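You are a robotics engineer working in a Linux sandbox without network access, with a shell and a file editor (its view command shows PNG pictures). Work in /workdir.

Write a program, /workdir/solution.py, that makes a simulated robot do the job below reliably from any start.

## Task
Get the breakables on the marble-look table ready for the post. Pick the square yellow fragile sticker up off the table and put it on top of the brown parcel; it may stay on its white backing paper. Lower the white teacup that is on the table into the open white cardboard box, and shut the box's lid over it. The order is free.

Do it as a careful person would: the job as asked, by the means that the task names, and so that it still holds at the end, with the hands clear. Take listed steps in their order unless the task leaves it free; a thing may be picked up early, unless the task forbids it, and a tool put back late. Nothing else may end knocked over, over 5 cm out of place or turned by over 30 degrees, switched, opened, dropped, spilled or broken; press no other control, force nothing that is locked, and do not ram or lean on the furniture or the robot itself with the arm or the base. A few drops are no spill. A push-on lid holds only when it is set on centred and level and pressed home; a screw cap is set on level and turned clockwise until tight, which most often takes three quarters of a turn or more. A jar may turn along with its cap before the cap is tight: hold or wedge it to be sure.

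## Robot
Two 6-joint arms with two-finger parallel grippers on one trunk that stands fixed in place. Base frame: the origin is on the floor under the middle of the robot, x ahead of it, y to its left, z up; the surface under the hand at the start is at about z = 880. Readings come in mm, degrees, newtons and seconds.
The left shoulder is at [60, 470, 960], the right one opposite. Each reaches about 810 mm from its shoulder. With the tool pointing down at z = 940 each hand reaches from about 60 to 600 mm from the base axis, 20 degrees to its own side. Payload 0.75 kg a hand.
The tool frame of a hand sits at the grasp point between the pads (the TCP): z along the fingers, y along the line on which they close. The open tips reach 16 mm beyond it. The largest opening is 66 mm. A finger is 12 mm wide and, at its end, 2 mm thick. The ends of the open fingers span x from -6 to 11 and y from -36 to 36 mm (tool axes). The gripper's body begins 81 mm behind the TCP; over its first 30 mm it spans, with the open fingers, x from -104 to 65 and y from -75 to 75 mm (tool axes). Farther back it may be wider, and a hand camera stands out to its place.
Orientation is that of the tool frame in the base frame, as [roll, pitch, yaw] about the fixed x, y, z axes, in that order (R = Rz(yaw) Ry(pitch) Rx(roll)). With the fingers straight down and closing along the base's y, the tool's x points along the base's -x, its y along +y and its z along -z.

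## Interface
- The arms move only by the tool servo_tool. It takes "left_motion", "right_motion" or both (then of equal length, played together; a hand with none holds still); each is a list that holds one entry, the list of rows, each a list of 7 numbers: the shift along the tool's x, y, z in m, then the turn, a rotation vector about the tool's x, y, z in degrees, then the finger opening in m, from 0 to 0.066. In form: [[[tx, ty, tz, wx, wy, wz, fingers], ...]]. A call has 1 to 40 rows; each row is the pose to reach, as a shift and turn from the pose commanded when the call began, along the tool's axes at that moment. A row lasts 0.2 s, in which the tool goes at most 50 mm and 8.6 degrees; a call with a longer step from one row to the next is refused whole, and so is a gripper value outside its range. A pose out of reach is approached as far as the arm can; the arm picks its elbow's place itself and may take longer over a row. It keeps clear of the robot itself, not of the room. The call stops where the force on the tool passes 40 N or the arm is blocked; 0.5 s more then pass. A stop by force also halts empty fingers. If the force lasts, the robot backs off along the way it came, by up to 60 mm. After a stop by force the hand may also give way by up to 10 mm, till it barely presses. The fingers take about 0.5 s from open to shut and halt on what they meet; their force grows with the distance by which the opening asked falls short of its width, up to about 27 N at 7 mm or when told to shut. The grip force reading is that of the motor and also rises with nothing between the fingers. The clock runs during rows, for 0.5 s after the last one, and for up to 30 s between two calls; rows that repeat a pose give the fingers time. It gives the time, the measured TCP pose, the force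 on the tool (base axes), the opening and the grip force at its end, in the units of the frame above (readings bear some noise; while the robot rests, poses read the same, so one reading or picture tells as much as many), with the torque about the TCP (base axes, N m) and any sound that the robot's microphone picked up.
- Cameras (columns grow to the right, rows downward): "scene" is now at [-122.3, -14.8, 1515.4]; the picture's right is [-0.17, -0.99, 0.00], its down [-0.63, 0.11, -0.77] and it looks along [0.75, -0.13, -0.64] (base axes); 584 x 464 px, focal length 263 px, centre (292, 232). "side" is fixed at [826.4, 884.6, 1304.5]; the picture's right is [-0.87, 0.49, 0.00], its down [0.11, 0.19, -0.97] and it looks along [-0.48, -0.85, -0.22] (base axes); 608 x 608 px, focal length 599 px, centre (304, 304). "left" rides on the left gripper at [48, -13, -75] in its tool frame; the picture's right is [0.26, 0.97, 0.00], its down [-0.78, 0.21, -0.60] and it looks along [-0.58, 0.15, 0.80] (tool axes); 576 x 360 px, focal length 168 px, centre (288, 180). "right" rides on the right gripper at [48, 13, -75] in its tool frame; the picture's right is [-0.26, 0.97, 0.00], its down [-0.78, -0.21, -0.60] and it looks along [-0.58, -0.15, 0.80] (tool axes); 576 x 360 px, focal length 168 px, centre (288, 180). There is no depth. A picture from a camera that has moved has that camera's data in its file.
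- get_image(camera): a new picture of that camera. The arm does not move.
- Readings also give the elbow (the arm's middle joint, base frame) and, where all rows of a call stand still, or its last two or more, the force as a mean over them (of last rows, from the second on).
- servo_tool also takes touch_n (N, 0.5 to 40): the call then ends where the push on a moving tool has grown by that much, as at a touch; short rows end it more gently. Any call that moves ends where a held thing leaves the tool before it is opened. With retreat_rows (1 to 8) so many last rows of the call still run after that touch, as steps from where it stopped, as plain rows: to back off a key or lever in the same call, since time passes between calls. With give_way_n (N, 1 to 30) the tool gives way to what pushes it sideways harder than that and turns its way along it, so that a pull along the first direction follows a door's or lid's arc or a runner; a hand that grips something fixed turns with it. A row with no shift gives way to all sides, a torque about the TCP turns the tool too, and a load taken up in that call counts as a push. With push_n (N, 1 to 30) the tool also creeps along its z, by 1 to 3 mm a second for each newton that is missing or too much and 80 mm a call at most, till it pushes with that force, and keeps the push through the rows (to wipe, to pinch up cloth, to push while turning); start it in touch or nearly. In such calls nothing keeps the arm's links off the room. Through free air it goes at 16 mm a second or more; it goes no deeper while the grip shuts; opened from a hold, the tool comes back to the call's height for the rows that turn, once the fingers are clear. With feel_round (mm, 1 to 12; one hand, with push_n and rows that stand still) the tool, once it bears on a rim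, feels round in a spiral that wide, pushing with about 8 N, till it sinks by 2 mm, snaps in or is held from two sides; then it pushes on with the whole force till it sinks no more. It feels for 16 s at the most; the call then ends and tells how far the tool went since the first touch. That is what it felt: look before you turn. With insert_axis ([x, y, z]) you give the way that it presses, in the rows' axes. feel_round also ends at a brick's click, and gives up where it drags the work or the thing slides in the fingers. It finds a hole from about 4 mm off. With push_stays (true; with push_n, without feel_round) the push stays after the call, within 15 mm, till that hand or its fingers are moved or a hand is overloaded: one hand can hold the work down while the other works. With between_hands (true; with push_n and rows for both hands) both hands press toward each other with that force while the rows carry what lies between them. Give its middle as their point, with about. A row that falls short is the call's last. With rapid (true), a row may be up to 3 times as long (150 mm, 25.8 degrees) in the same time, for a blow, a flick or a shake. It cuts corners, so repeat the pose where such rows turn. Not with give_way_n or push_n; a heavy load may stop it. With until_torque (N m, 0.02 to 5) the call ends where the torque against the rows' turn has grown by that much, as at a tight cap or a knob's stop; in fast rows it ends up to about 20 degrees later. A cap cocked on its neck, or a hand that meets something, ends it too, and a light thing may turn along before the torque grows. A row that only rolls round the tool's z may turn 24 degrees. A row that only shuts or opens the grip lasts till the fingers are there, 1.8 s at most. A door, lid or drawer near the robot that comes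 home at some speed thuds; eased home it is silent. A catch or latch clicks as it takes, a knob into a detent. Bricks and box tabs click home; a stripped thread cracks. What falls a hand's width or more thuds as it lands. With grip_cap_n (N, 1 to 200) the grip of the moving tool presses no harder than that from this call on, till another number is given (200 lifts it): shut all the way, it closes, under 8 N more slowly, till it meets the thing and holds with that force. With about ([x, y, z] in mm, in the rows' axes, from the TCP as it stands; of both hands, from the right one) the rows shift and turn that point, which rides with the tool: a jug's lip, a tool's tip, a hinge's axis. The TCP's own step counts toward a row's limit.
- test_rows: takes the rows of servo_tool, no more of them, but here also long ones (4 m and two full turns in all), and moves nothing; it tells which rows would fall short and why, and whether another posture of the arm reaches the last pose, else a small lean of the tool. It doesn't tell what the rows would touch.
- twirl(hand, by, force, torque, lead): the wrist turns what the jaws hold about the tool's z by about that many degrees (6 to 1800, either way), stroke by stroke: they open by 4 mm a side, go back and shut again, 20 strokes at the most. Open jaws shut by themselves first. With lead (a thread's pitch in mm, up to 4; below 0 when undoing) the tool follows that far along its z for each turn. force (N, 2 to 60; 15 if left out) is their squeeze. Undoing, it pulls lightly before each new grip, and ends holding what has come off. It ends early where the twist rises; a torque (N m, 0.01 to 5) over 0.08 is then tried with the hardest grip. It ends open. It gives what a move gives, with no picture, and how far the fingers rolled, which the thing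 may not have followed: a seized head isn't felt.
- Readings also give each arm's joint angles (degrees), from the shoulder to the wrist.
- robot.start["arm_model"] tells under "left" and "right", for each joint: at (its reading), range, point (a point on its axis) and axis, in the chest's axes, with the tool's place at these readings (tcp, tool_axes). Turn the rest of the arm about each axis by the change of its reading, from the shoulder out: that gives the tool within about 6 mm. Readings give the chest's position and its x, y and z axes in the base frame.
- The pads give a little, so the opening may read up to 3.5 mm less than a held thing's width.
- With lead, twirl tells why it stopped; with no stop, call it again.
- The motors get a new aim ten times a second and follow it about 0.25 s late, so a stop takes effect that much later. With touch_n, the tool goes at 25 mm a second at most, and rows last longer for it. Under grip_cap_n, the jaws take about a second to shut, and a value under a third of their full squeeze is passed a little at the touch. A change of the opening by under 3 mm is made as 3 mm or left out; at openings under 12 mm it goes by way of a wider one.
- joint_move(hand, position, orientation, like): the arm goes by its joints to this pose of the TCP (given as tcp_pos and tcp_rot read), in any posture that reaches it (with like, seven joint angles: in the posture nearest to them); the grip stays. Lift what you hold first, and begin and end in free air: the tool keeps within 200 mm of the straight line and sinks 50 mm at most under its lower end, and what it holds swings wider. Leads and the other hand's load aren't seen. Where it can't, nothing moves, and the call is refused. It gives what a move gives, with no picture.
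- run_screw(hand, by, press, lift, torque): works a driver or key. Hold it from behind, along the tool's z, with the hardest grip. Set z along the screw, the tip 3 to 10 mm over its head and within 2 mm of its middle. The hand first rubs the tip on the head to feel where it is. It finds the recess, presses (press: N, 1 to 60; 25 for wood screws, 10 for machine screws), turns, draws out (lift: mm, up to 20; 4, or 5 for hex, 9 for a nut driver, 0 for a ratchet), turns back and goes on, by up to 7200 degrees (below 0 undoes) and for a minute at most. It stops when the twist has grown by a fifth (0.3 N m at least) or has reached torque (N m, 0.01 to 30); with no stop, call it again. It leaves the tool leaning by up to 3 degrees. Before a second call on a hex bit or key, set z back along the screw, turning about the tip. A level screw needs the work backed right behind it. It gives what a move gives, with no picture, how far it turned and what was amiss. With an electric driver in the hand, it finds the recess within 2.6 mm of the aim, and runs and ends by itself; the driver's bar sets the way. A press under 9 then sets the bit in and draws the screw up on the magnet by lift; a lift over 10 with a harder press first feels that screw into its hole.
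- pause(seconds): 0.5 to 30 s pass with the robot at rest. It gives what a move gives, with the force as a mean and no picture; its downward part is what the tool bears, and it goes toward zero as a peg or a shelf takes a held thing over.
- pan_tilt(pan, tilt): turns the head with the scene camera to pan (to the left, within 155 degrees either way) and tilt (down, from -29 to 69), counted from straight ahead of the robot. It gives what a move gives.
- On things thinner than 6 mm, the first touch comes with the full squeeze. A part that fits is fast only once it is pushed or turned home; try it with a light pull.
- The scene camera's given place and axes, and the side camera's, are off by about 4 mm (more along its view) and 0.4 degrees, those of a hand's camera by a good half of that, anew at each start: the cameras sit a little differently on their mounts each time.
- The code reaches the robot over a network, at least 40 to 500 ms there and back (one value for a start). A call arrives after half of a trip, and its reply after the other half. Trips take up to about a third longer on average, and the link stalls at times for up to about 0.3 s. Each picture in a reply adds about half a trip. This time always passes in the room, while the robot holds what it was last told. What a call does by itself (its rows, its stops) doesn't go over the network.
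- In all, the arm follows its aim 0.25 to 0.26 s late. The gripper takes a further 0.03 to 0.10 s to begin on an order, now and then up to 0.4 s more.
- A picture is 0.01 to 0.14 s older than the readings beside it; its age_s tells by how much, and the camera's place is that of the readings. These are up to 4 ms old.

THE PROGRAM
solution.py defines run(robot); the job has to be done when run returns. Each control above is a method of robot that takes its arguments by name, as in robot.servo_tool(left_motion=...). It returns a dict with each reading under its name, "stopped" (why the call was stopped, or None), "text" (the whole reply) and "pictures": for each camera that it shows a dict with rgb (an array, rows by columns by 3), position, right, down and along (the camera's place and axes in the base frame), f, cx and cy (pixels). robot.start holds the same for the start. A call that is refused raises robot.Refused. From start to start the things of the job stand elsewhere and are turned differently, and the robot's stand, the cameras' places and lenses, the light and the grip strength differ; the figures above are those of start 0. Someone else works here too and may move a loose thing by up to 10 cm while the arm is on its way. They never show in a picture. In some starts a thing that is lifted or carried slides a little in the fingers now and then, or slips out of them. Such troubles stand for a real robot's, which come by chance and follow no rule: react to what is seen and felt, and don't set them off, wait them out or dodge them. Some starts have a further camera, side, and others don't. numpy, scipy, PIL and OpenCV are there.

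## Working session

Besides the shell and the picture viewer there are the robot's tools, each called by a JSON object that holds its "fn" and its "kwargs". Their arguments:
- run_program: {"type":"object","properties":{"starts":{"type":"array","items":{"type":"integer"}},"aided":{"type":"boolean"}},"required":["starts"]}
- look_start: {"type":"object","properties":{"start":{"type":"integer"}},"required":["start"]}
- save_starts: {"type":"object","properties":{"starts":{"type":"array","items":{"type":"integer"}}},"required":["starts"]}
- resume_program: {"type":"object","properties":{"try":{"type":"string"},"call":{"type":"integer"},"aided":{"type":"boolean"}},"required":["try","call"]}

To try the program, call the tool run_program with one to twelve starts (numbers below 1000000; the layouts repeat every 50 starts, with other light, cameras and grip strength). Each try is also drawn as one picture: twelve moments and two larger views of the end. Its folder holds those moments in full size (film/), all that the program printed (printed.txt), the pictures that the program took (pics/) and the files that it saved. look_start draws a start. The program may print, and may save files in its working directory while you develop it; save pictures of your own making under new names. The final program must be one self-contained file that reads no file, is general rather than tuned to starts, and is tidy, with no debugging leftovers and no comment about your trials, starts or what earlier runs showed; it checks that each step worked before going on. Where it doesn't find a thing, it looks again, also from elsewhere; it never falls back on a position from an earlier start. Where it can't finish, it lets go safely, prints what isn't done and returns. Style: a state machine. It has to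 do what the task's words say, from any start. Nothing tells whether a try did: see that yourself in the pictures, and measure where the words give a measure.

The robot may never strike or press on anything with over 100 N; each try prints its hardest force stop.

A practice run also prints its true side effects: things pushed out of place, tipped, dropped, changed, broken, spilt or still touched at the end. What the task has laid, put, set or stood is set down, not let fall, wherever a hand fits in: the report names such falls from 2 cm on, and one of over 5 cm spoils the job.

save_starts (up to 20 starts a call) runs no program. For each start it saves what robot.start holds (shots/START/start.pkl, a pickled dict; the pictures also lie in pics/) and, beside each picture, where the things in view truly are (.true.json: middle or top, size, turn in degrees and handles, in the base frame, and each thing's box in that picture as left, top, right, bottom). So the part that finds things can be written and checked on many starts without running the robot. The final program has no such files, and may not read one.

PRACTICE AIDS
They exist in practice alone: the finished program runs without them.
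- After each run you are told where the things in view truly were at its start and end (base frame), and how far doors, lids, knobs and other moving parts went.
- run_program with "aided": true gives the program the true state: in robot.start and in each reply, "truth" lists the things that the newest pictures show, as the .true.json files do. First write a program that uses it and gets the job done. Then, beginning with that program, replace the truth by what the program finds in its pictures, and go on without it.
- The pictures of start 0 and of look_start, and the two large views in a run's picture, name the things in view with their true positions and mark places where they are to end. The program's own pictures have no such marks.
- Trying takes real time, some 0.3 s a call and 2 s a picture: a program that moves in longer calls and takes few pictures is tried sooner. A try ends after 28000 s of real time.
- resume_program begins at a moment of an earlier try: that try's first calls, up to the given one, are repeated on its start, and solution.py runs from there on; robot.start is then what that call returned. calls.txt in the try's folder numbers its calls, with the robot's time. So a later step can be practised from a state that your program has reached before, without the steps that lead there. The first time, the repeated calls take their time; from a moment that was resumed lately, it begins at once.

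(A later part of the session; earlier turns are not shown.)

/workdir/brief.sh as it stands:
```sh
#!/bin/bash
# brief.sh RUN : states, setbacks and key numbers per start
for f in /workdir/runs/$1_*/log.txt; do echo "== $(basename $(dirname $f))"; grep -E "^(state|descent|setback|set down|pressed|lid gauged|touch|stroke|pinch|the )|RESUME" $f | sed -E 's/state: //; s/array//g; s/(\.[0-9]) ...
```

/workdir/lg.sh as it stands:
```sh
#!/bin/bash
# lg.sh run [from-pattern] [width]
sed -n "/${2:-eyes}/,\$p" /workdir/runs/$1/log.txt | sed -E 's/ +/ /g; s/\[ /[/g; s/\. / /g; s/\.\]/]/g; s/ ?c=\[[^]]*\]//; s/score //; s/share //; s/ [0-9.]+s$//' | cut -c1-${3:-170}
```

View /workdir/runs/032_start304/film.png

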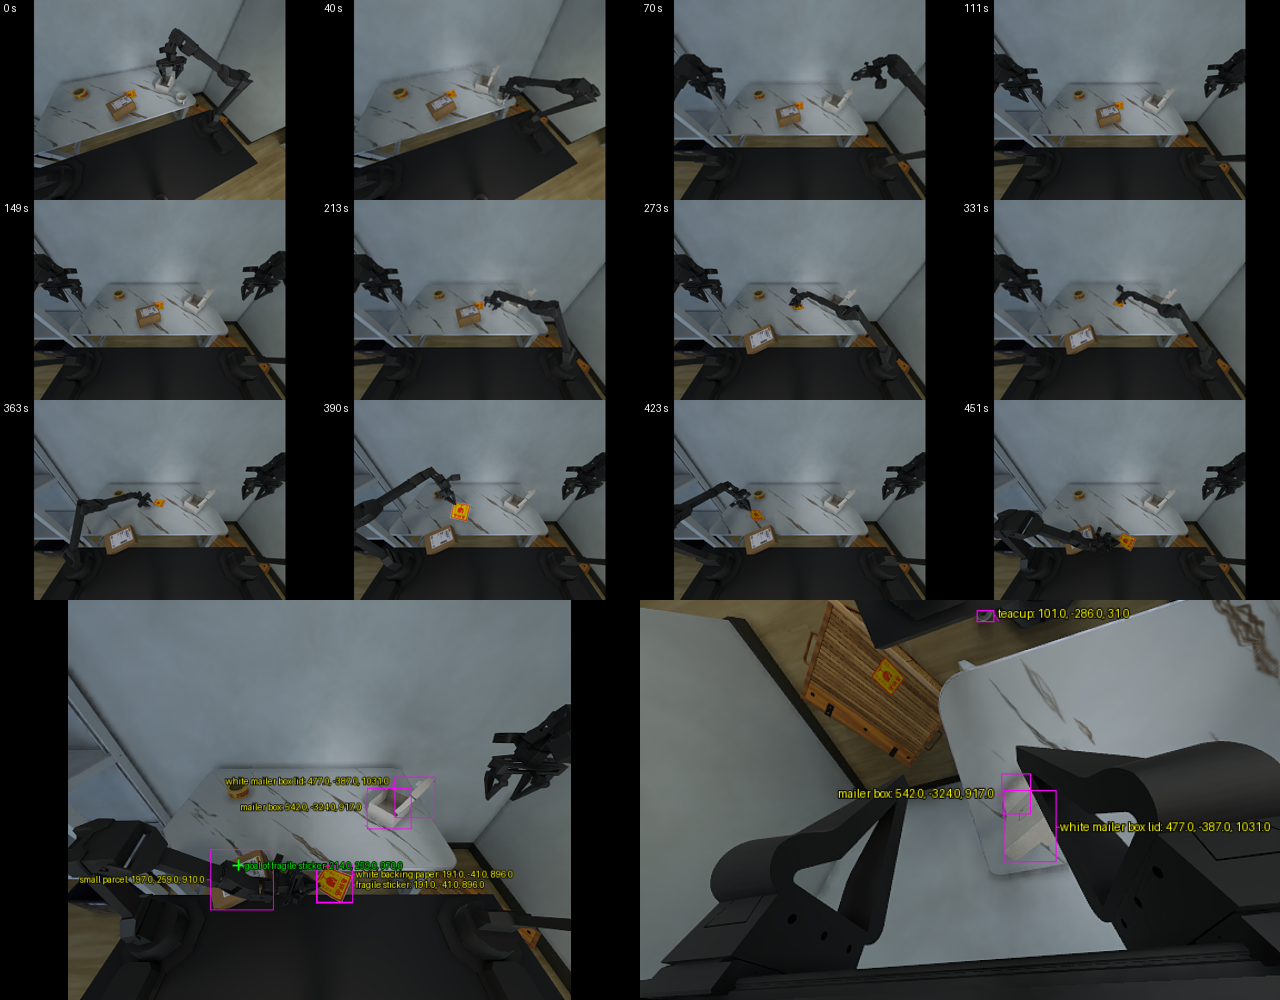

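```bash
cd /workdir && grep -l "left the tool" runs/*/log.txt; for f in $(grep -l "left the tool" runs/*/log.txt); do echo == $f; grep -B5 -A3 "left the tool" $f | grep -v sight | sed -E 's/ +/ /g; s/\[ /[/g; s/\. / /g' | cut -c1-200; done; grep -n -B3 -A3 "47.6" runs/032_start304/calls.txt | cut -c1-250
```

```text
runs/018_start24/log.txt
runs/027_start125/log.txt
runs/032_start304/log.txt
== runs/018_start24/log.txt
 [r t: 53.3] n=3 p=[466.9 -236.3 933.7] c=[-1.7 0.8 -2.3] q=[25 36 70 13 75 -79.] F=[6.3 3.4 6 ] w=30.5 
 [r t: 55.1] n=4 p=[466.9 -236.6 933.5] c=[-1.7 1.1 -2.1] q=[25 35 70 13 75 -79.] F=[-0.4 -1.7 6.5] w=4.6 
 [r t: 57.4] n=7 p=[466.4 -236.4 954 ] c=[0.7 1.9 21.5] q=[25 35 66 12 80 -77.] F=[-1.5 -0.8 -11 ] w=3.8 
 TRUTH teacup [430.0, -227.0, 929.0] yaw 84.0 tilt 5 z [894.0, 963.0] | box [449.0, 39.0, 917.0] yaw 92.0 tilt 0 z [880.0, 955.0] | lid 105.0
state: lower_cup
 [r t: 60.1] n=23 p=[480.9 -225.7 1029.1] c=[0.5 0.2 -0.2] q=[25 37 49 13 93 -74.] F=[5.2 2.1 4.1] w=0.0 ['stopped in row 4 (right hand): the held thing left the tool; the commanded pose is now the me
setback: the right arm met something on its way
== runs/027_start125/log.txt
 [r t: 48.1] n=3 p=[383.5 -349.1 934.3] c=[-1 -2.1 -3.6] q=[17 10 105 8 59 -33.] F=[2.3 1.5 6.9] w=30.1 
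 [r t: 50.1] n=4 p=[383.3 -349.4 933.8] c=[-0.8 -1.8 -3.1] q=[17 10 105 8 59 -33.] F=[0.1 0 6.2] w=4.2 
 [r t: 52.1] n=6 p=[383.9 -351.4 962.1] c=[2.9 0.2 11.2] q=[16 8 102 7 65 -33.] F=[-0.6 -0.2 -11.4] w=3.5 
 TRUTH c=[346,-329,936] y=168 t=5 | c=[536,-107,917] y=78 t=0 | lid 105.0
state: carry_cup
 [r t: 55.4] n=33 p=[395.4 -347.4 1091.9] c=[0 0 0.] q=[16 7 78 7 89 -30.] F=[1.9 0.3 1.5] w=0.0 ['stopped in row 7 (right hand): the held thing left the tool; the commanded pose is now the measured o
setback: the right arm met something on its way
state: recover
 [r t: 56.5] n=1 p=[396.3 -349.4 1091.5] c=[-0.6 -0.7 1.6] q=[16 7 78 6 90 -29.] F=[5.2 0.8 2.9] w=0.0 
--
 [r t: 104.4] n=4 p=[426.9 -372.3 931.5] c=[-0.8 -1.1 -5.2] q=[11 17 97 8 62 -40.] F=[-5.7 -1.4 5.5] w=3.8 
 [r t: 106.7] n=7 p=[422.9 -373.5 953.6] c=[0.9 0.9 13.1] q=[11 16 94 8 68 -39.] F=[-0.3 -1.8 -11.4] w=3.8 
 [r t: 108.1] n=3 p=[427.7 -372.5 964.2] c=[2.8 1.3 12.7] q=[11 15 93 7 67 -39.] F=[-0.7 -0.2 -8.1] w=3.8 
 TRUTH c=[392,-349,941] y=161 t=5 | c=[536,-107,917] y=78 t=0 | lid 105.0
state: carry_cup
 [r t: 111.5] n=33 p=[437.7 -368.4 1098 ] c=[0 0 0.] q=[11 15 68 7 93 -36.] F=[3 -0.2 1.9] w=0.0 ['heard: thud', 'stopped in row 7 (right hand): the held thing left the tool; the commanded pose is now
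setback: the right arm met something on its way
state: recover
 [r t: 112.6] n=1 p=[437.5 -368.4 1098 ] c=[-0.6 -0.2 2.7] q=[11 15 68 7 93 -36.] F=[6.2 0.6 2.5] w=0.0 
== runs/032_start304/log.txt
 [r t: 41.6] n=3 p=[296 -406.4 932.4] c=[-1.3 -1.2 -4.1] q=[19 -9 126 -6 57 59.] F=[1.6 -0.5 7.4] w=30.1 
 [r t: 43.2] n=4 p=[296.1 -406.3 931.9] c=[-1.4 -1.3 -3.6] q=[19 -9 126 -6 57 59.] F=[-1.9 0.9 8 ] w=2.9 
 [r t: 45.2] n=7 p=[294.1 -407.9 959 ] c=[2.6 0.6 8.2] q=[19 -12 122 -5 63 58.] F=[1 1.9 -12.7] w=2.6 
 TRUTH c=[304,-376,936] y=169 t=4 | c=[542,-324,917] y=134 t=0 | lid 105.0
state: carry_cup
 [r t: 47.6] n=49 p=[307.2 -405.2 1046.3] c=[0 0 0.] q=[19 -13 106 -5 81 57.] F=[0.8 2 3.7] w=0.0 ['stopped in row 5 (right hand): the held thing left the tool; the commanded pose is now the measured 
setback: the right arm met something on its way
state: recover
 [r t: 48.4] n=1 p=[307.3 -406.9 1046.4] c=[-0.2 0.5 1.7] q=[19 -13 106 -6 81 57.] F=[2.6 -0.1 1 ] w=0.0 ['heard: thud']
21-21 43.2 s servo_tool
22-22 45.2 s servo_tool
23-23 45.2 s get_image
24:24 47.6 s servo_tool
25-25 48.4 s servo_tool
26-26 50.0 s servo_tool
27-27 51.3 s servo_tool
```

```bash
cd /workdir && ./lg.sh 032_start304 eyes 170 | awk '/state: find_parcel/{f=1} f' | grep -v "scene tape\|scene box\|scene cup" | head -90
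```

```text
state: find_parcel
 [r t: 170.6] n=29 p=[302.5 -25.2 1137.8] q=[59 25 50 5 78 29] F=[-10 -15.7 -12.4] w=65.9 
 sight right parcel [390.4 90 22 ] 0.85 0.99 err [1.4 -8 1 ] chg [0.4 -0.2 -0.1 0.1 0.8 -1.2]
 sight right sticker [546.6 13.4 45.2] 0.81 0.43 err [-3.4 -6.6 87.9] chg [0.1 -0.1 -0 0.2 0.4 -0.6]
 sight scene sticker [542.5 16.3 47.8] 0.59 0.34 err [-7.5 -3.7 -89.5] chg 0
state: find_sticker
 [r t: 174.9] n=15 p=[513.3 -49.9 964.2] q=[36 54 36 22 70 45] F=[-22.1 -16.6 -3.6] w=65.9 
 sight right sticker [540.3 17.4 47 ] 0.68 0.88 err [-9.7 -2.6 89.6] chg [-0 -0.3 0 -0.3 0.7 0.7]
 sight right sticker [543.1 20.7 137.7] 0.95 0.89 err [-6.9 0.7 0.3] chg [-0.2 -0.4 0.1 0.5 0.2 -0.3]
 sight right sticker [543.1 20.7 137.7] 0.95 0.89 err [-6.9 0.7 0.3] chg [-0.2 -0.4 0.1 0.5 0.2 -0.3]
 sight right parcel NONE [389 98 -159]
 sight scene parcel [389.4 95.3 21.4] 0.84 1.00 err [0.4 -2.7 0.4] chg 0
pinch left (array(0), array(-15), array(-90), array(45), array(0)) ('left', array([50., 100., 0]), array([-0.4, 0.4, -0.8]))
 [r t: 187.4] n=35 p=[279.1 -479.8 1201.1] q=[-1 -7 70 -2 120 0] F=[10.6 1.5 13.1] w=65.9 
state: find_sticker
 [l t: 193.5] n=27 p=[558 84.2 976.8] q=[-32 53 36 -20 66 -18] F=[-19.8 12.3 -3.2] w=65.9 
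 sight left sticker [550.3 17 135.8] 0.95 1.00 err [0.3 -3 -1.5] chg [-0.4 -0 0.3 0.4 -0.8 0.6]
 sight left sticker [542.4 20.8 228.9] 0.69 1.00 err [-7.6 0.8 -88.4] chg [-0.3 -0.7 -0.1 0.4 2 2.2]
 sight left sticker [550.3 17 135.8] 0.95 1.00 err [0.3 -3 -1.5] chg [-0.4 -0 0.3 0.4 -0.8 0.6]
 sight left parcel NONE [389 98 -159]
 sight scene parcel [389.5 95.3 21.4] 0.84 1.00 err [0.5 -2.7 0.4] chg 0
pinch left (array(0), array(0), array(-90), array(45), array(0)) ('right', array([50., 0., -20]), array([0.4, -0.6, -0.7]))
 [l t: 204.2] n=27 p=[272.5 460.5 1199.7] q=[-0 -10 73 -3 118 -3] F=[8.7 -0.4 8.6] w=65.9 
state: find_sticker
 [r t: 212.8] n=37 p=[500.8 -82.6 912.9] q=[41 48 55 1 58 58] F=[5.4 -3.8 21.9] w=65.9 
 sight right sticker [550.3 16.7 136 ] 0.93 0.48 err [0.3 -3.3 -1.4] chg [-0.1 0.1 0.2 0.2 0.2 -0.2]
 sight right sticker [550.6 19.1 224 ] 0.65 0.50 err [0.6 -0.9 86.6] chg [0.2 -0.4 1 -0.1 -0.8 -1 ]
 sight right sticker [550.3 16.7 136 ] 0.93 0.48 err [0.3 -3.3 -1.4] chg [-0.1 0.1 0.2 0.2 0.2 -0.2]
 sight scene parcel [389.4 95.2 21.4] 0.84 1.00 err [0.4 -2.8 0.4] chg 0
pinch left (array(0), array(0), array(-90), array(45), array(0)) ('right', array([50., 0., -20]), array([0.4, -0.6, -0.7]))
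state: slide_sticker
 [r t: 223.8] n=22 p=[500.5 0.4 901.3] q=[38 57 48 42 51 -56] F=[21.8 17.5 26.5] w=0.0 
 sight right sticker NONE [549 19 136.8]
 sight right sticker NONE [549 19 136.8]
 sight right sticker NONE [549 19 136.8]
 sight scene parcel [389.3 95.2 21.3] 0.84 0.97 err [0.3 -2.8 0.3] chg 0
 sight scene sticker NONE [549 19 136.8]
state: find_sticker
 [r t: 226.9] n=5 p=[528.3 -41.5 983.3] q=[33 49 49 41 54 -58] F=[-3 -0.5 -8.9] w=65.9 
 sight right sticker [550.5 16.2 138 ] 0.93 1.00 err [1.5 -1.8 -2.6] chg [-0.6 0.2 0 0.4 -0.8 0.4]
 sight right sticker NONE [549 18 140.6]
 sight right sticker [550.5 16.2 138 ] 0.93 1.00 err [1.5 -1.8 -2.6] chg [-0.6 0.2 0 0.4 -0.8 0.4]
 sight right parcel NONE [389 98 -159]
 sight scene parcel [389.5 95.3 21.4] 0.84 1.00 err [0.5 -2.7 0.4] chg 0
pinch left (array(0), array(-15), array(-90), array(45), array(0)) ('right', array([50., 0., -20]), array([0.2, -0.7, -0.7]))
state: slide_sticker
 [r t: 233.5] n=4 p=[536.4 2.9 902.8] q=[39 56 51 35 36 -46] F=[4.9 3.4 5.5] w=0.0 
 sight right sticker [551.8 18 137.9] 0.81 0.48 err [2.8 -3 -2.2] chg [-0.1 0.2 0.4 0.3 -0.4 -0.1]
 sight right sticker* [553.3 33.1 42.6] 0.61 0.55 err [4.3 12.1 82.6] chg [0 0.1 -0 0 -0.1 -0.1]
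 sight right sticker [551.8 18 137.9] 0.81 0.48 err [2.8 -3 -2.2] chg [-0.1 0.2 0.4 0.3 -0.4 -0.1]
 sight scene parcel [389.2 95.4 21.4] 0.85 1.00 err [0.2 -2.6 0.4] chg 0
 [r t: 235.5] n=2 p=[537 4.7 902.3] q=[39 56 53 38 32 -48] F=[6.2 0 17.6] w=0.0 
 [r t: 236.5] n=2 p=[536.9 4.7 902.2] q=[39 56 53 39 32 -49] F=[3.7 -2.2 15.6] w=0.0 
 [r t: 237.4] n=2 p=[536.9 4.7 902.1] q=[39 56 54 39 32 -49] F=[-3 -9.1 16.8] w=0.0 
 [r t: 238.4] n=2 p=[536.9 4.8 902.1] q=[39 55 54 40 31 -50] F=[-8.2 -10.1 15.3] w=0.0 
 [r t: 239.7] n=3 p=[535.2 3.8 902.5] q=[39 55 55 40 30 -50] F=[-13 -8.7 0.4] w=0.0 ['stops so far: 1, the hardest at 41 N', 'stopped in row 4 (right hand): the force on 
touch 9.962481923343148
 TRUTH o=[[576,89,885],[484,54,894],[515,-38,885],[608,-4,892]] | c=[389,98,927] y=-159 t=0 | lid 110.2
 [r t: 243.6] n=14 p=[518.4 101.9 905.5] q=[51 68 31 3 31 4] F=[-20.9 -28.4 0 ] w=0.0 ['stops so far: 1, the hardest at 41 N']
 TRUTH o=[[576,89,884],[484,55,895],[515,-38,885],[608,-4,893]] | c=[357,175,927] y=-153 t=0 | lid 110.2
 [r t: 245.6] n=5 p=[523 112.6 989.9] q=[51 67 18 3 40 11] F=[-1.9 -3.4 -9.4] w=0.0 ['stops so far: 1, the hardest at 41 N']
 RESUME (5,) [441.5 153.3 954.3] 24.0 ['stopped in row 7 (right hand): the force on the tool passed its limit at 40 N (the readings are from after the stop); the commande
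 RESUME (4,) [427.3 157.8 949.8] 27.0 ['stopped in row 3 (right hand): the force on the tool passed its limit at 40 N (the readings are from after the stop); the commande
 [r t: 249.6] n=2 p=[421.3 154.7 932.4] q=[59 65 30 3 38 12] F=[17.5 28.9 5.6] w=0.0 ['stops so far: 3, the hardest at 41 N']
 [r t: 249.6] n=5 p=[421.3 154.7 932.4] q=[59 65 30 3 38 12] F=[17.5 28.9 5.6] w=0.0 ['stops so far: 3, the hardest at 41 N']
 [r t: 249.6] n=6 p=[421.3 154.7 932.4] q=[59 65 30 3 38 12] F=[17.5 28.9 5.6] w=0.0 ['stops so far: 3, the hardest at 41 N']
 [r t: 253.9] n=14 p=[428.6 179.1 947.9] q=[60 69 21 2 37 12] F=[-9 -16.1 1.2] w=0.0 ['stops so far: 3, the hardest at 41 N']
 RESUME (5,) [366.7 192.3 920.8] 28.0 ['stopped in row 11 (right hand): the force on the tool passed its limit at 40 N (the readings are from after the stop); the command
 [r t: 259.4] n=10 p=[425.5 175 982.1] q=[60 66 22 2 38 12] F=[-1.8 -1.7 -7.3] w=0.0 ['stops so far: 4, the hardest at 41 N']
 [r t: 259.4] n=15 p=[425.5 175 982.1] q=[60 66 22 2 38 12] F=[-1.8 -1.7 -7.3] w=0.0 ['stops so far: 4, the hardest at 41 N']
state: find_sticker
 [r t: 264.1] n=17 p=[477.2 24.2 923.6] q=[50 49 56 1 35 5] F=[4.9 3.3 6.8] w=65.9 ['stops so far: 4, the hardest at 41 N']
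 sight right sticker* [554.1 24.6 150.8] 0.84 0.62 err [8.1 -0.4 -3.7] chg [-0.3 0.2 -0.1 -0.2 0.5 -0.4]
 sight right sticker* [549.3 28.1 -27.4] 0.81 0.55 err [3.3 3.1 -1.9] chg [0.2 0.1 0.1 -0.1 0.6 -0.8]
 sight right sticker* [554.1 24.6 150.8] 0.84 0.62 err [8.1 -0.4 -3.7] chg [-0.3 0.2 -0.1 -0.2 0.5 -0.4]
 sight right parcel NONE [199 259 -152]
 sight scene parcel NONE [199 259 -152]
pinch left (array(0), array(0), array(-90), array(45), array(0)) ('right', array([50., -25., -40]), array([0.2, -0.7, -0.7]))
state: slide_sticker
 [r t: 272.5] n=9 p=[494.1 84.2 960.5] q=[45 63 28 36 50 -47] F=[-22.2 -21.1 -2.8] w=0.0 ['stops so far: 4, the hardest at 41 N']
 sight right sticker [553 21.7 152.9] 0.87 0.45 err [7 -3.3 -1.7] chg [-0.2 -0.7 0.7 -0.1 -0 0 ]
 sight right sticker NONE [546 25 154.6]
 sight right sticker [553 21.7 152.9] 0.87 0.45 err [7 -3.3 -1.7] chg [-0.2 -0.7 0.7 -0.1 -0 0 ]
 sight scene parcel NONE [199 259 -152]
 [r t: 277.4] n=14 p=[472.4 74.4 898.3] q=[45 63 40 42 47 -54] F=[14.1 21.7 12.2] w=0.0 ['stops so far: 4, the hardest at 41 N']
 [r t: 281.2] n=13 p=[502.7 72.7 932.1] q=[43 63 34 41 46 -56] F=[-23.9 -21.6 -0.9] w=0.0 ['stops so far: 4, the hardest at 41 N']
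 [r t: 284.2] n=10 p=[490 63.1 898.4] q=[43 63 39 41 46 -57] F=[6.7 15 10.4] w=0.0 ['stops so far: 4, the hardest at 41 N']
 [r t: 287.3] n=10 p=[516.6 58.8 923.4] q=[42 64 35 40 46 -59] F=[-23.7 -20.2 -0.3] w=0.0 ['stops so far: 4, the hardest at 41 N']
 [r t: 288.7] n=3 p=[522.6 35.7 901.5] q=[40 64 37 38 48 -57] F=[-8.9 -7.9 1.9] w=0.0 ['stops so far: 4, the hardest at 41 N']
 [r t: 290.3] n=3 p=[537.7 26.2 904.1] q=[39 64 37 38 47 -58] F=[5.7 6.2 5.5] w=0.0 ['stops so far: 4, the hardest at 41 N']
```

```bash
cd /workdir && grep -h "out of reach" runs/032_start304/log.txt | head -2 | cut -c1-400; echo; grep -c "out of reach" runs/0{27,30,32}_*/log.txt | grep -v ":0"; grep -v sight runs/032_start304/log.txt | sed -E 's/ +/ /g; s/\[ /[/g; s/\. / /g' | awk '/t: 69.7/{f=1} f' | grep "^ \[" | head -8 | cut -c1-130;  grep -v sight runs/032_start304/log.txt | sed -E 's/ +/ /g; s/\[ /[/g; s/\. / /g' | awk '/state: carry_sticker/{f=1} f' | head -24 | cut -c1-220
```

```text
  [r t: 69.7] n=35 p=[ 444.3 -372.1 1226.4] c=[4.9 6.2 3.9] q=[ 14.  -1.  68.   0.  74. 175.] F=[-11.   -3.7 -12.3] w=65.9  ['right hand out of reach, approached as far as the arm can: row 35 (row 35: joint 6 at its end (1 is at the shoulder); short by 5.0 mm and 4.0 degrees)']
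  [r t: 72.9] n=12 p=[ 357.9 -208.1 1218.5] c=[-44.2  48.   23.9] q=[ 41.  -1.  70.   1.  73. 175.] F=[10.4  8.1 12.6] w=65.9  ['right hand out of reach, approached as far as the arm can: row 10 (row 10: joint 6 at its end (1 is at the shoulder); short by 24.0 mm and 2.0 degrees']

runs/032_start304/log.txt:8
 [r t: 69.7] n=35 p=[444.3 -372.1 1226.4] c=[4.9 6.2 3.9] q=[14 -1 68 0 74 175.] F=[-11 -3.7 -12.3] w=65.9 ['right hand out of rea
 [r t: 72.9] n=12 p=[357.9 -208.1 1218.5] c=[-44.2 48 23.9] q=[41 -1 70 1 73 175.] F=[10.4 8.1 12.6] w=65.9 ['right hand out of re
 [r t: 80.3] n=30 p=[299.9 -514.8 1200.6] c=[-20.3 48.8 0.8] q=[-7 -5 68 -5 116 -5.] F=[4.3 1 -1.9] w=65.9 
 [l t: 88.8] n=40 p=[443 370.2 1227.4] c=[4.8 -4 2.8] q=[-15 -1 68 0 74 175.] F=[-9.5 3.3 -8.8] w=65.9 ['left hand out of reach, a
 [l t: 98.0] n=39 p=[268.9 458.7 1202.6] c=[6.3 11.1 1 ] q=[-1 -11 72 -3 118 -5.] F=[9.4 -1.4 8.7] w=65.9 
 [r t: 103.0] n=20 p=[489.5 -310.5 1119.6] c=[-35.5 64.4 23.4] q=[34 26 54 -32 94 15.] F=[19.6 12.6 10.8] w=65.9 
 [r t: 104.5] n=1 p=[499.1 -342.7 1107.5] c=[-30.2 65.9 13.2] q=[30 26 56 -32 93 13.] F=[9.4 7 8.7] w=65.9 
 [r t: 105.9] n=4 p=[499.2 -343.1 1107 ] c=[-30.3 66.3 13.7] q=[30 26 56 -32 93 13.] F=[8.6 6.4 7.6] w=65.9 
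state: carry_sticker
laying [394.3 88.6 66.3] (array(0), array(0), array(-90), array(45), array(0)) 26.66812330443647
 [l t: 385.5] n=21 p=[412.3 115.7 1133.9] c=[-15.5 2.8 -8.6] q=[-28 33 46 -47 93 -10.] F=[4.2 -1.1 5.2] w=1.4 ['stops so far: 4, the hardest at 41 N']
state: refind_parcel
 [l t: 389.5] n=12 p=[296.5 144.2 1153.4] c=[-16.6 14.9 -2.5] q=[-40 11 66 -29 90 34.] F=[11.4 -8.8 8.3] w=1.4 ['stops so far: 4, the hardest at 41 N']
 [l t: 395.3] n=22 p=[351.3 354.2 1082 ] c=[1.8 8.2 2.6] q=[-3 5 87 -30 97 -15.] F=[13.5 0.5 5.3] w=1.4 ['stops so far: 4, the hardest at 41 N']
 [l t: 406.9] n=57 p=[280.9 2.3 1216.8] c=[-87.4 -33.1 -71.7] q=[-77 47 2 37 107 108.] F=[0.4 4.6 0 ] w=1.4 ['left hand out of reach, approached as far as the arm can: row 8 (row 8: the arm is stretched; short by 14.0 mm
setback: the parcel is not seen well enough
state: recover
 [l t: 408.2] n=1 p=[285.5 4.3 1213.1] c=[-6.1 5.5 7.8] q=[-77 46 2 36 107 107.] F=[0.3 -4.2 2.6] w=1.4 ['left hand out of reach, approached as far as the arm can: row 1 (row 1: the arm is stretched; short by 18.0 mm and
 [l t: 410.0] n=6 p=[289.7 10 1234.3] c=[-9.2 4.9 15.7] q=[-77 30 31 37 88 92.] F=[6.2 -21.4 15.9] w=1.4 ['stops so far: 4, the hardest at 41 N']
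state: refind_parcel
 [l t: 415.4] n=23 p=[285.6 141.7 1122 ] c=[2.6 10.8 22 ] q=[-40 8 77 -31 82 41.] F=[10.2 -9.1 6.6] w=1.4 ['stops so far: 4, the hardest at 41 N']
 [l t: 423.1] n=25 p=[350.4 351.4 1045.4] c=[22.4 9.9 35.8] q=[-2 7 94 -32 91 -10.] F=[5 1 4.6] w=1.4 ['stops so far: 4, the hardest at 41 N']
 [l t: 438.2] n=59 p=[189.9 -71.5 1123.3] c=[-8.4 21.4 10.5] q=[-91 44 30 44 91 114.] F=[-0.9 -28.7 10.1] w=1.4 ['stops so far: 4, the hardest at 41 N']
setback: the parcel is not seen well enough
state: recover
 [l t: 440.7] n=1 p=[192.4 -94 1133 ] c=[-7 16.5 -8.3] q=[-91 54 10 45 96 119.] F=[0.1 20.8 -8.6] w=1.4 ['stops so far: 4, the hardest at 41 N']
 [l t: 441.6] n=5 p=[193.7 -96.1 1134 ] c=[-7.6 -7.4 24.9] q=[-91 60 -0 46 99 122.] F=[1.5 5.4 0.9] w=1.4 ['left hand out of reach, approached as far as the arm can: row 1 (row 1: the arm is stretched; short by 25.0 mm a
state: refind_parcel
 [l t: 442.6] n=33 p=[194.1 -95.2 1133 ] c=[112.7 239.7 3.8] q=[-91 60 -0 46 100 122.] F=[-0.7 4.1 0.7] w=1.4 ['left hand out of reach, approached as far as the arm can: row 1 (row 1: the arm is stretched; short by 13.0 
 [l t: 448.4] n=4 p=[172.7 15.3 907.1] c=[18.5 -68.1 229.8] q=[-77 23 123 175 31 89.] F=[-0.1 -12.4 -5.3] w=1.4 ['left hand out of reach, approached as far as the arm can: row 17 (row 17: joint 4 at its end (1 is at the 
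setback: row 12 steps farther than a row can; nothing moved
state: recover
```

```bash
cd /workdir && ./brief.sh 032 60 | grep -A1 "start306\|start314\|start305\|start312"; ./lg.sh 032_start306 "state: find_parcel" 150 | grep -v "scene tape\|scene box\|scene cup" | awk '/setback/{exit} {a[NR]=$0} END{for(i=NR-28;i<=NR;i++) print a[i]}'
```

```text
== 032_start305
survey;choose;find_box;find_handle;take_cup;descent [300 -0.5 0.1 -10.1 -1.1 35.9 1.6];carry_cup;lower_cup;set down at 3.7;check_cup;push_lid;stroke right 0 [ 45 118 0.] [-0.2 0.7 -0.7] 105.0 0;check_lid;lid gauged 0.0;survey;choose;find_parcel;find_sticker;pinch left 0, 0, -90, 45, 0 'left', [ 75., 100., 0.], [-0., ;slide_sticker;touch 3.3;find_sticker;pinch left 0, 0, -90, 45, 0 None;take_sticker;touch 1.7;carry_sticker;lay_sticker;touch 3.0;touch 5.5;check_sticker;choose;
== 032_start306
survey;choose;find_box;find_handle;take_cup;descent [ 62.3 6.7 -0.7 20.5 -1.7 144.2 11.6];find_handle;take_cup;descent [ 61.4 8.3 -0.7 19.8 1.4 147.8 14.5];carry_cup;lower_cup;set down at 1.9;check_cup;push_lid;stroke right 0 [ 0 118 0.] [ 0.7 -0.2 -0.7] 105.0 0;check_lid;lid gauged 0.0;survey;choose;find_parcel;find_sticker;setback: the sticker is not seen well enough;recover;survey;choose;find_parcel;find_sticker;pinch left 0, 0, -90, 45, 0 'left', [ 0., 50., -20.], [-0.5,;slide_sticker;touch 3.0;find_sticker;pinch left 0, 0, -90, 45, 0 None;take_sticker;touch 2.7;carry_sticker;lay_sticker;touch 6.3;touch 8.1;check_sticker;choose;
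--
== 032_start312
survey;choose;find_box;find_handle;take_cup;descent [148.6 22.2 -0.8 0.5 -9.4 42.6 33.9];carry_cup;lower_cup;set down at 0.4;RESUME;check_cup;push_lid;stroke right 0 [ 0 118 0.] [ 0.5 0.5 -0.7] 105.0 0;check_lid;lid gauged 105.0;push_lid;stroke right 0 [ 0 118 0.] [ 0.5 0.5 -0.7] 105.0 0;check_lid;lid gauged 0.0;survey;choose;find_parcel;find_sticker;pinch left 0, 30, 90, 45, 0 None;take_sticker;touch 0.1;carry_sticker;lay_sticker;touch -1.0;touch 2.7;check_sticker;choose;
== 032_start314
survey;choose;find_box;find_handle;take_cup;descent [300 -0.9 0.2 -16 -0.7 35.3 0.1];find_handle;take_cup;descent [300 -1.5 0.3 -15.7 -0.8 35.3 5.5];carry_cup;lower_cup;set down at 13.1;check_cup;push_lid;stroke right 0 [ 0 118 0.] [ 0.2 -0.3 -0.9] 105.0 0;check_lid;lid gauged 0.0;survey;choose;find_parcel;find_sticker;pinch right 180, -30, 90, 45, 0 None;take_sticker;touch 1.3;setback: the fingers missed the sticker;recover;survey;choose;find_parcel;find_sticker;pinch right 180, -30, 90, 45, 0 None;take_sticker;touch 2.3;carry_sticker;lay_sticker;touch 3.7;touch 4.9;check_sticker;choose;



state: find_parcel
 [r t: 153.2] n=19 p=[379.7 -139.3 1140.7] q=[38 18 60 20 81 47] F=[-13.9 -11.9 -11 ] w=66.0 
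 sight right parcel [407.9 -29.6 21.4] 0.89 1.00 err [-0.1 0.4 0.4] chg [0 0.1 0.1 -0.2 0.1 0.1]
 sight right box [632.4 -251.3 22 ] 0.84 0.67 err [-4.1 0.9 -0.2] chg [-0 -0 0 -0 0.1 0.2]
 sight right cup NONE None
 sight scene sticker NONE [550 20 137.4]
state: find_sticker
 [r t: 159.3] n=24 p=[201.2 -500 997.8] q=[-14 -31 126 1 85 22] F=[12.2 -1.4 5.2] w=66.0 
 sight right sticker NONE [550 20 137.4]
 sight right sticker NONE [550 20 137.4]
 sight right sticker NONE [550 20 137.4]
 sight scene parcel [410.3 -26.9 21.3] 0.83 1.00 err [2.3 3.1 0.3] chg 0
 sight scene sticker NONE [550 20 137.4]
 [r t: 164.7] n=19 p=[196.6 -462.8 1040.3] q=[26 -34 120 -16 94 -26] F=[3 -0.8 -9.4] w=66.0 
 sight right sticker NONE [550 20 137.4]
 sight right sticker NONE [550 20 137.4]
 sight right sticker NONE [550 20 137.4]
 sight scene parcel [410.3 -26.9 21.2] 0.83 1.00 err [2.3 3.1 0.2] chg 0
 sight scene sticker NONE [550 20 137.4]
 [r t: 170.1] n=19 p=[186.2 -420 973.9] q=[59 -23 131 -24 90 -80] F=[-0.2 -1.2 7.4] w=66.0 
 sight right sticker NONE [550 20 137.4]
 sight right sticker NONE [550 20 137.4]
 sight right sticker NONE [550 20 137.4]
 sight scene parcel [410.4 -26.9 21.3] 0.83 1.00 err [2.4 3.1 0.3] chg 0
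 sight scene sticker NONE [550 20 137.4]
```

```bash
cd /workdir && ./lg.sh 032_start306 "setback" 130 | grep  "sticker\|state\|^ \[" | head -14; echo; ./lg.sh 032_start312 "state: push_lid" 150 | grep -v "scene tape\|scene parcel\|scene cup\|scene stick" | head -42
```

```text
setback: the sticker is not seen well enough
state: recover
 [r t: 172.2] n=1 p=[185.6 -419.8 973.5] q=[59 -23 132 -24 90 -80] F=[-0.6 -3 -0.2] w=66.0 
 [r t: 173.5] n=4 p=[185.5 -419.8 973.5] q=[59 -23 132 -24 90 -80] F=[-1.4 -3.1 -0.6] w=66.0 
 [r t: 176.1] n=10 p=[184.8 -420.7 1050.1] q=[60 -26 119 -25 105 -87] F=[3.1 1.2 -9.2] w=66.0 
state: survey
 [r t: 182.7] n=30 p=[280.1 -466.9 1199.8] q=[-0 -9 71 1 117 -1] F=[-9.6 1 -13.6] w=66.0 
 sight scene sticker NONE [550 20 137.4]
 sight scene sticker NONE [550 20 137.4]
state: choose
state: find_parcel
 sight scene sticker NONE [550 20 137.4]
 sight scene sticker NONE [550 20 137.4]
 sight scene sticker NONE [550 20 137.4]

state: push_lid
stroke right 0 [0 118 0] [0.5 0.5 -0.7] 105.0 0
 [r t: 103.9] n=29 p=[375.7 -141.2 1113.3] q=[47 2 90 -2 42 33] F=[12.3 12.2 6.8] w=3.2 ['stops so far: 1, the hardest at 40 N']
 sight right box [518.1 -43.8 121.8] 0.91 0.67 err [4.5 0.5 0.7] chg [-0.1 0.2 -0.3 0.3 0.1 0.3]
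 sight right cup NONE [528.3 -39.5 150 ]
 sight right sticker [503.4 119.5 136.9] 0.84 0.50 err [3.4 -0.5 -0.4] chg [-0 -0.1 0.2 -0 -0.3 0.1]
state: check_lid
 [r t: 111.3] n=30 p=[479.6 -136.6 1144.7] q=[31 33 38 21 84 141] F=[6.6 4.4 10 ] w=63.6 ['stops so far: 1, the hardest at 40 N']
 sight right box [518 -44 121.8] 0.89 0.95 err [4.3 0.4 0.6] chg [0.1 -0 -0 -0.3 0 -0 ]
 sight right cup* [534.3 -37 0 ] 0.75 1.00 err [6 2.5 0 ] chg [-0 0 0 0 -0 -0]
 sight right sticker [503.7 119.7 137.6] 0.85 0.79 err [3.7 -0.3 0.2] chg [-0.1 -0 0 0.1 -0 -0 ]
lid gauged 105.0
state: push_lid
stroke right 0 [0 118 0] [0.5 0.5 -0.7] 105.0 0
 [r t: 122.3] n=30 p=[382 -144.8 1110.1] q=[46 3 91 -1 40 33] F=[12.6 10.6 6.9] w=4.2 ['stops so far: 1, the hardest at 40 N']
 sight right box [518.1 -43.8 121.5] 0.86 0.64 err [4.5 0.5 0.3] chg [-0.1 0.1 -0.1 0.2 -0 0.3]
 sight right cup NONE [528.3 -39.5 150 ]
 sight right sticker [503.9 120.2 136.9] 0.73 0.48 err [3.9 0.2 -0.5] chg [0 -0.1 0.1 -0 -0.2 0.1]
 [r t: 124.4] n=4 p=[389.4 -134.4 1095.7] q=[46 5 91 -0 37 32] F=[-2.6 -5 2.7] w=4.2 ['stops so far: 1, the hardest at 40 N']
 [r t: 125.5] n=2 p=[390.4 -129.5 1083.7] q=[46 7 91 -1 37 32] F=[-2.3 -5.3 0.5] w=4.2 ['stops so far: 1, the hardest at 40 N']
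 [r t: 126.3] n=1 p=[392 -129.6 1080.7] q=[46 7 91 -1 37 31] F=[-3.6 -4.4 2.1] w=4.2 ['stops so far: 1, the hardest at 40 N']
 [r t: 127.4] n=2 p=[391.3 -130.3 1078.7] q=[46 7 91 -1 37 32] F=[-1.2 -1.4 -5.2] w=4.2 ['stops so far: 1, the hardest at 40 N']
 [r t: 128.6] n=3 p=[403 -118.7 1059.1] q=[46 11 91 -2 34 31] F=[-10.7 -10.2 -3.9] w=4.2 ['stops so far: 1, the hardest at 40 N']
 [r t: 129.6] n=2 p=[406.4 -115.3 1068.5] q=[46 11 89 -2 34 32] F=[-11.5 -10.8 -7.3] w=4.2 ['stops so far: 1, the hardest at 40 N']
 TRUTH y=150 t=0 | c=[514,-45,917] y=121 t=0 | lid 105.0
 [r t: 136.8] n=32 p=[553.3 -24.4 1001.3] q=[41 47 49 4 38 23] F=[-4.1 -2.7 3.3] w=4.2 ['stops so far: 1, the hardest at 40 N']
 TRUTH y=150 t=0 | c=[514,-45,917] y=121 t=0 | lid 10.8
 [r t: 138.2] n=3 p=[556.1 -24 996 ] q=[41 48 48 5 38 23] F=[-11.4 -8.5 -0.4] w=4.2 ['stops so far: 1, the hardest at 40 N']
 [r t: 139.4] n=3 p=[557.2 -24.5 992.9] q=[41 48 48 5 38 22] F=[-12.6 -9.1 0.5] w=4.2 ['stops so far: 1, the hardest at 40 N']
 [r t: 140.7] n=3 p=[559.1 -23.5 994.9] q=[41 48 48 5 37 24] F=[1.6 1.5 6.4] w=4.2 ['stops so far: 1, the hardest at 40 N']
 [r t: 141.9] n=3 p=[560.2 -23.1 993 ] q=[41 48 49 5 37 24] F=[1.9 2.8 7.3] w=4.2 ['stops so far: 1, the hardest at 40 N']
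 [r t: 143.1] n=3 p=[560.5 -22.9 987.5] q=[41 48 49 5 36 24] F=[-2.4 -2.4 4 ] w=4.2 ['stops so far: 1, the hardest at 40 N']
 [r t: 144.3] n=3 p=[558.5 -24.1 978.5] q=[41 48 51 5 35 24] F=[8 5.7 5.8] w=3.9 ['heard: thud', 'stops so far: 1, the hardest at 40 N']
 [r t: 145.6] n=3 p=[558.4 -24.1 978.4] q=[41 48 51 6 34 23] F=[7.7 6.4 9.9] w=3.7 ['stops so far: 1, the hardest at 40 N']
 [r t: 146.8] n=3 p=[554.5 -26.9 979 ] q=[41 48 50 5 38 24] F=[-4.6 -5.8 -9.5] w=4.2 ['stops so far: 1, the hardest at 40 N']
 [r t: 148.0] n=3 p=[557.1 -27.1 983.4] q=[41 48 49 4 38 24] F=[-5 -5.2 -7.5] w=4.2 ['stops so far: 1, the hardest at 40 N']
 [r t: 149.0] n=2 p=[556.4 -27.8 983.1] q=[41 48 50 4 38 24] F=[6.2 5.1 -2.2] w=4.2 ['stops so far: 1, the hardest at 40 N']
 [r t: 150.1] n=2 p=[555.5 -28.4 979.2] q=[41 48 50 4 38 24] F=[21.2 17.8 2.5] w=4.2 ['stops so far: 1, the hardest at 40 N']
 [r t: 152.5] n=9 p=[528 -51.3 1021.4] q=[41 38 59 5 38 24] F=[19.7 17.8 1.3] w=4.2 ['stops so far: 1, the hardest at 40 N']
 [r t: 153.5] n=2 p=[525.6 -53.8 1033.1] q=[41 37 59 5 38 24] F=[20.4 17.1 3.3] w=4.2 ['stops so far: 1, the hardest at 40 N']
 TRUTH y=149 t=0 | c=[512,-47,917] y=121 t=0 | lid -0.0
state: check_lid
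```

```bash
cd /workdir && ./lg.sh 032_start314 "state: lower_cup" 150 | grep -v "sight" | head -18; echo; ./lg.sh 032_start314 "state: take_sticker" 150 | grep -v "scene tape\|scene parcel\|scene cup\|scene box" | head -28
```

```text
state: lower_cup
 [r t: 71.4] n=1 p=[561.4 -506.4 1046.2] q=[-4 48 27 -0 109 108] F=[10.2 -1.2 7.4] w=2.3 
 TRUTH y=43 t=5 | c=[547,-484,917] y=3 t=0 | lid 105.0
 [r t: 72.6] n=3 p=[563.1 -506.5 1020.3] q=[-4 48 32 -1 105 108] F=[33.6 -2.7 8.2] w=2.3 
 [r t: 73.8] n=3 p=[562.2 -506.4 1008 ] q=[-4 47 36 -1 102 108] F=[33.2 -1.5 6.1] w=2.3 
 [r t: 75.0] n=3 p=[561 -505.5 1010.7] q=[-4 45 39 -1 100 108] F=[30.4 -3.3 6.6] w=2.3 
 [r t: 76.3] n=3 p=[561.3 -504.2 997.5] q=[-4 45 42 -1 97 108] F=[21.1 -1.9 2.1] w=2.3 
 [r t: 77.5] n=3 p=[561.7 -503 988.4] q=[-3 44 44 -1 95 108] F=[26.9 -2.2 4.5] w=2.3 
 [r t: 78.7] n=3 p=[560.9 -501 973 ] q=[-3 44 47 -1 92 109] F=[27.1 -1.2 2.9] w=2.3 
 [r t: 79.8] n=3 p=[560.6 -501.2 962.2] q=[-3 44 49 -1 90 109] F=[13.8 0 4.1] w=2.3 
 [r t: 81.0] n=3 p=[562.5 -501.8 953.9] q=[-3 44 50 -1 88 109] F=[16.5 -0.4 7.6] w=2.3 
 [r t: 82.2] n=3 p=[564.3 -503.2 951.4] q=[-3 44 51 -1 87 109] F=[22.3 -2.3 13.5] w=2.8 
 [r t: 83.3] n=3 p=[564.9 -504.4 949.6] q=[-4 44 52 -1 85 109] F=[22.9 -2.8 16.2] w=3.0 
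 [r t: 84.5] n=3 p=[565 -505.1 948.8] q=[-4 44 53 -1 84 109] F=[21.9 -2.8 19.4] w=3.4 
set down at 13.18378396105527
 TRUTH y=43 t=2 | c=[547,-484,917] y=3 t=0 | lid 105.0
 [r t: 85.3] n=1 p=[564.5 -505 949.4] q=[-4 44 53 -1 85 109] F=[14.5 -0.2 5.2] w=3.1 
 [r t: 86.9] n=4 p=[564.5 -505 949.6] q=[-4 43 53 -1 85 109] F=[0.6 0.4 -1.5] w=16.1 

state: take_sticker
 [r t: 149.1] n=5 p=[546.3 -98.9 958.5] q=[24 64 24 44 85 7] F=[-28.7 -13.8 -4.4] w=34.3 
 sight right sticker [493.5 -29.7 136.5] 0.96 0.89 err [-6.5 0.3 -0.8] chg [-0.1 0.1 0 0.1 0.2 0.1]
 sight right sticker* [497.4 -21.7 50.3] 0.72 0.98 err [-2.6 8.3 -87.1] chg [-0.1 -0.6 -0.1 0.3 0.1 -0 ]
 sight right sticker [493.5 -29.7 136.5] 0.96 0.89 err [-6.5 0.3 -0.8] chg [-0.1 0.1 0 0.1 0.2 0.1]
 sight right parcel NONE [319 -136 105]
 [r t: 151.4] n=4 p=[545.5 -98.9 920 ] q=[24 65 31 46 81 2] F=[16.6 8.7 2.3] w=34.3 
 [r t: 152.3] n=2 p=[544.5 -101.1 923.7] q=[24 65 30 45 82 3] F=[15.1 6.4 -1.5] w=34.3 
 [r t: 153.1] n=1 p=[545 -99.8 923.7] q=[24 65 30 45 82 2] F=[23.2 9.8 1.7] w=34.3 
 [r t: 153.9] n=1 p=[545.3 -99.4 922.4] q=[24 65 30 45 81 2] F=[27.4 12.2 0 ] w=34.3 
 sight right sticker [493.4 -29.6 136.5] 0.95 0.64 err [-6.6 0.4 -0.9] chg [-0 0 0 0.1 0 0 ]
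 sight right sticker NONE [500 -30 137.4]
 sight right sticker [493.4 -29.6 136.5] 0.95 0.64 err [-6.6 0.4 -0.9] chg [-0 0 0 0.1 0 0 ]
 sight right parcel NONE [319 -136 105]
 [r t: 155.6] n=1 p=[545.3 -99.5 912.4] q=[24 65 32 45 80 1] F=[27.1 11.1 0 ] w=34.3 
 [r t: 156.3] n=1 p=[543.9 -99.9 913.1] q=[24 65 32 45 80 1] F=[-12.1 -5.8 -5.9] w=34.3 
 [r t: 157.1] n=1 p=[544 -99.8 913.5] q=[24 65 31 45 80 1] F=[-11.4 -5.6 -5.3] w=34.3 
 [r t: 158.2] n=3 p=[544.2 -99.5 909.5] q=[24 65 32 45 79 0] F=[-25.1 -11.4 -2 ] w=34.3 
 [r t: 159.4] n=3 p=[544.5 -100 904.8] q=[24 65 33 46 79 -1] F=[18.6 4.3 7.7] w=33.8 
 [r t: 160.6] n=3 p=[544.7 -100.2 904.6] q=[24 65 34 46 78 -1] F=[13.9 1.8 10.5] w=33.7 
touch 1.3054379206417934
 [r t: 161.7] n=3 p=[541.3 -92.6 908.1] q=[25 65 33 45 78 0] F=[-23.2 -13.1 -0.7] w=34.3 
 [r t: 162.5] n=1 p=[543.1 -90.9 913.8] q=[25 65 32 45 79 1] F=[-24.8 -12.8 -2.3] w=34.3 
 [r t: 163.7] n=3 p=[544.2 -89.2 917.2] q=[25 65 31 46 78 0] F=[-28.3 -14.5 -1.7] w=34.3 
 [r t: 164.8] n=3 p=[542.3 -89.8 912.9] q=[25 65 32 46 79 1] F=[-9.1 -4.4 2.3] w=34.3 
 [r t: 166.8] n=7 p=[534.8 -65.2 914.7] q=[28 66 29 45 78 3] F=[-24.8 -15.9 -0.2] w=34.3 
 [r t: 167.9] n=3 p=[534.9 -63.2 906.5] q=[28 67 28 45 78 4] F=[-22.4 -13.1 -0.2] w=34.3 
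 [r t: 169.6] n=5 p=[538.8 -76.7 894.8] q=[26 67 31 46 77 1] F=[16.1 8.5 3.1] w=0.0 
```

```bash
cd /workdir && ./lg.sh 032_start306 eyes 110 | grep  "sight scene sticker\|state\|sight.*sticker\*" | uniq -c | head -44; python3 - <<'P'
import json,glob
import numpy as np
P
```

```text
      1 state: survey
      2  sight scene sticker NONE [550 20 137.4]
      1 state: choose
      1 state: find_box
      2  sight scene sticker NONE [550 20 137.4]
      1 state: find_handle
      1  sight scene sticker* [202.3 -487.4 140.9] 0.58 1.00 err [-347.7 -507.4 3.5] chg 0
      1 state: take_cup
      1  sight scene sticker NONE [550 20 137.4]
      1  sight scene sticker [202 -482.1 141.6] 0.59 1.00 err [-348 -502.1 4.3] chg 0
      1 state: find_handle
      1  sight scene sticker NONE [550 20 137.4]
      1 state: take_cup
      2  sight scene sticker NONE [550 20 137.4]
      1 state: carry_cup
      1  sight scene sticker NONE [550 20 137.4]
      1 state: lower_cup
      1 state: check_cup
      1  sight scene sticker NONE [550 20 137.4]
      1 state: push_lid
      1  sight scene sticker NONE [550 20 137.4]
      1 state: check_lid
      1  sight scene sticker [201.4 -470.5 139.7] 0.65 1.00 err [-348.6 -490.5 2.3] chg 0
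      1 state: survey
      1  sight scene sticker NONE [550 20 137.4]
      1 state: choose
      1 state: find_parcel
      1  sight scene sticker NONE [550 20 137.4]
      1 state: find_sticker
      3  sight scene sticker NONE [550 20 137.4]
      1 state: recover
      1 state: survey
      2  sight scene sticker NONE [550 20 137.4]
      1 state: choose
      1 state: find_parcel
      4  sight scene sticker NONE [550 20 137.4]
      1  sight scene sticker* [550.5 19.9 56.7] 0.67 0.48 err [0.5 -0.1 -80.7] chg 0
      1  sight scene sticker [550.3 19.4 57.6] 0.68 0.50 err [0.3 -0.6 -79.7] chg 0
      1 state: find_sticker
      1 state: slide_sticker
      1 state: find_sticker
      1 state: take_sticker
      1  sight left sticker* [550 60.2 17.3] 0.67 0.80 err [0 -6.8 79.7] chg [-0.1 -0.2 -0.2 -0.2 0 0.1]
      1 state: carry_sticker
```

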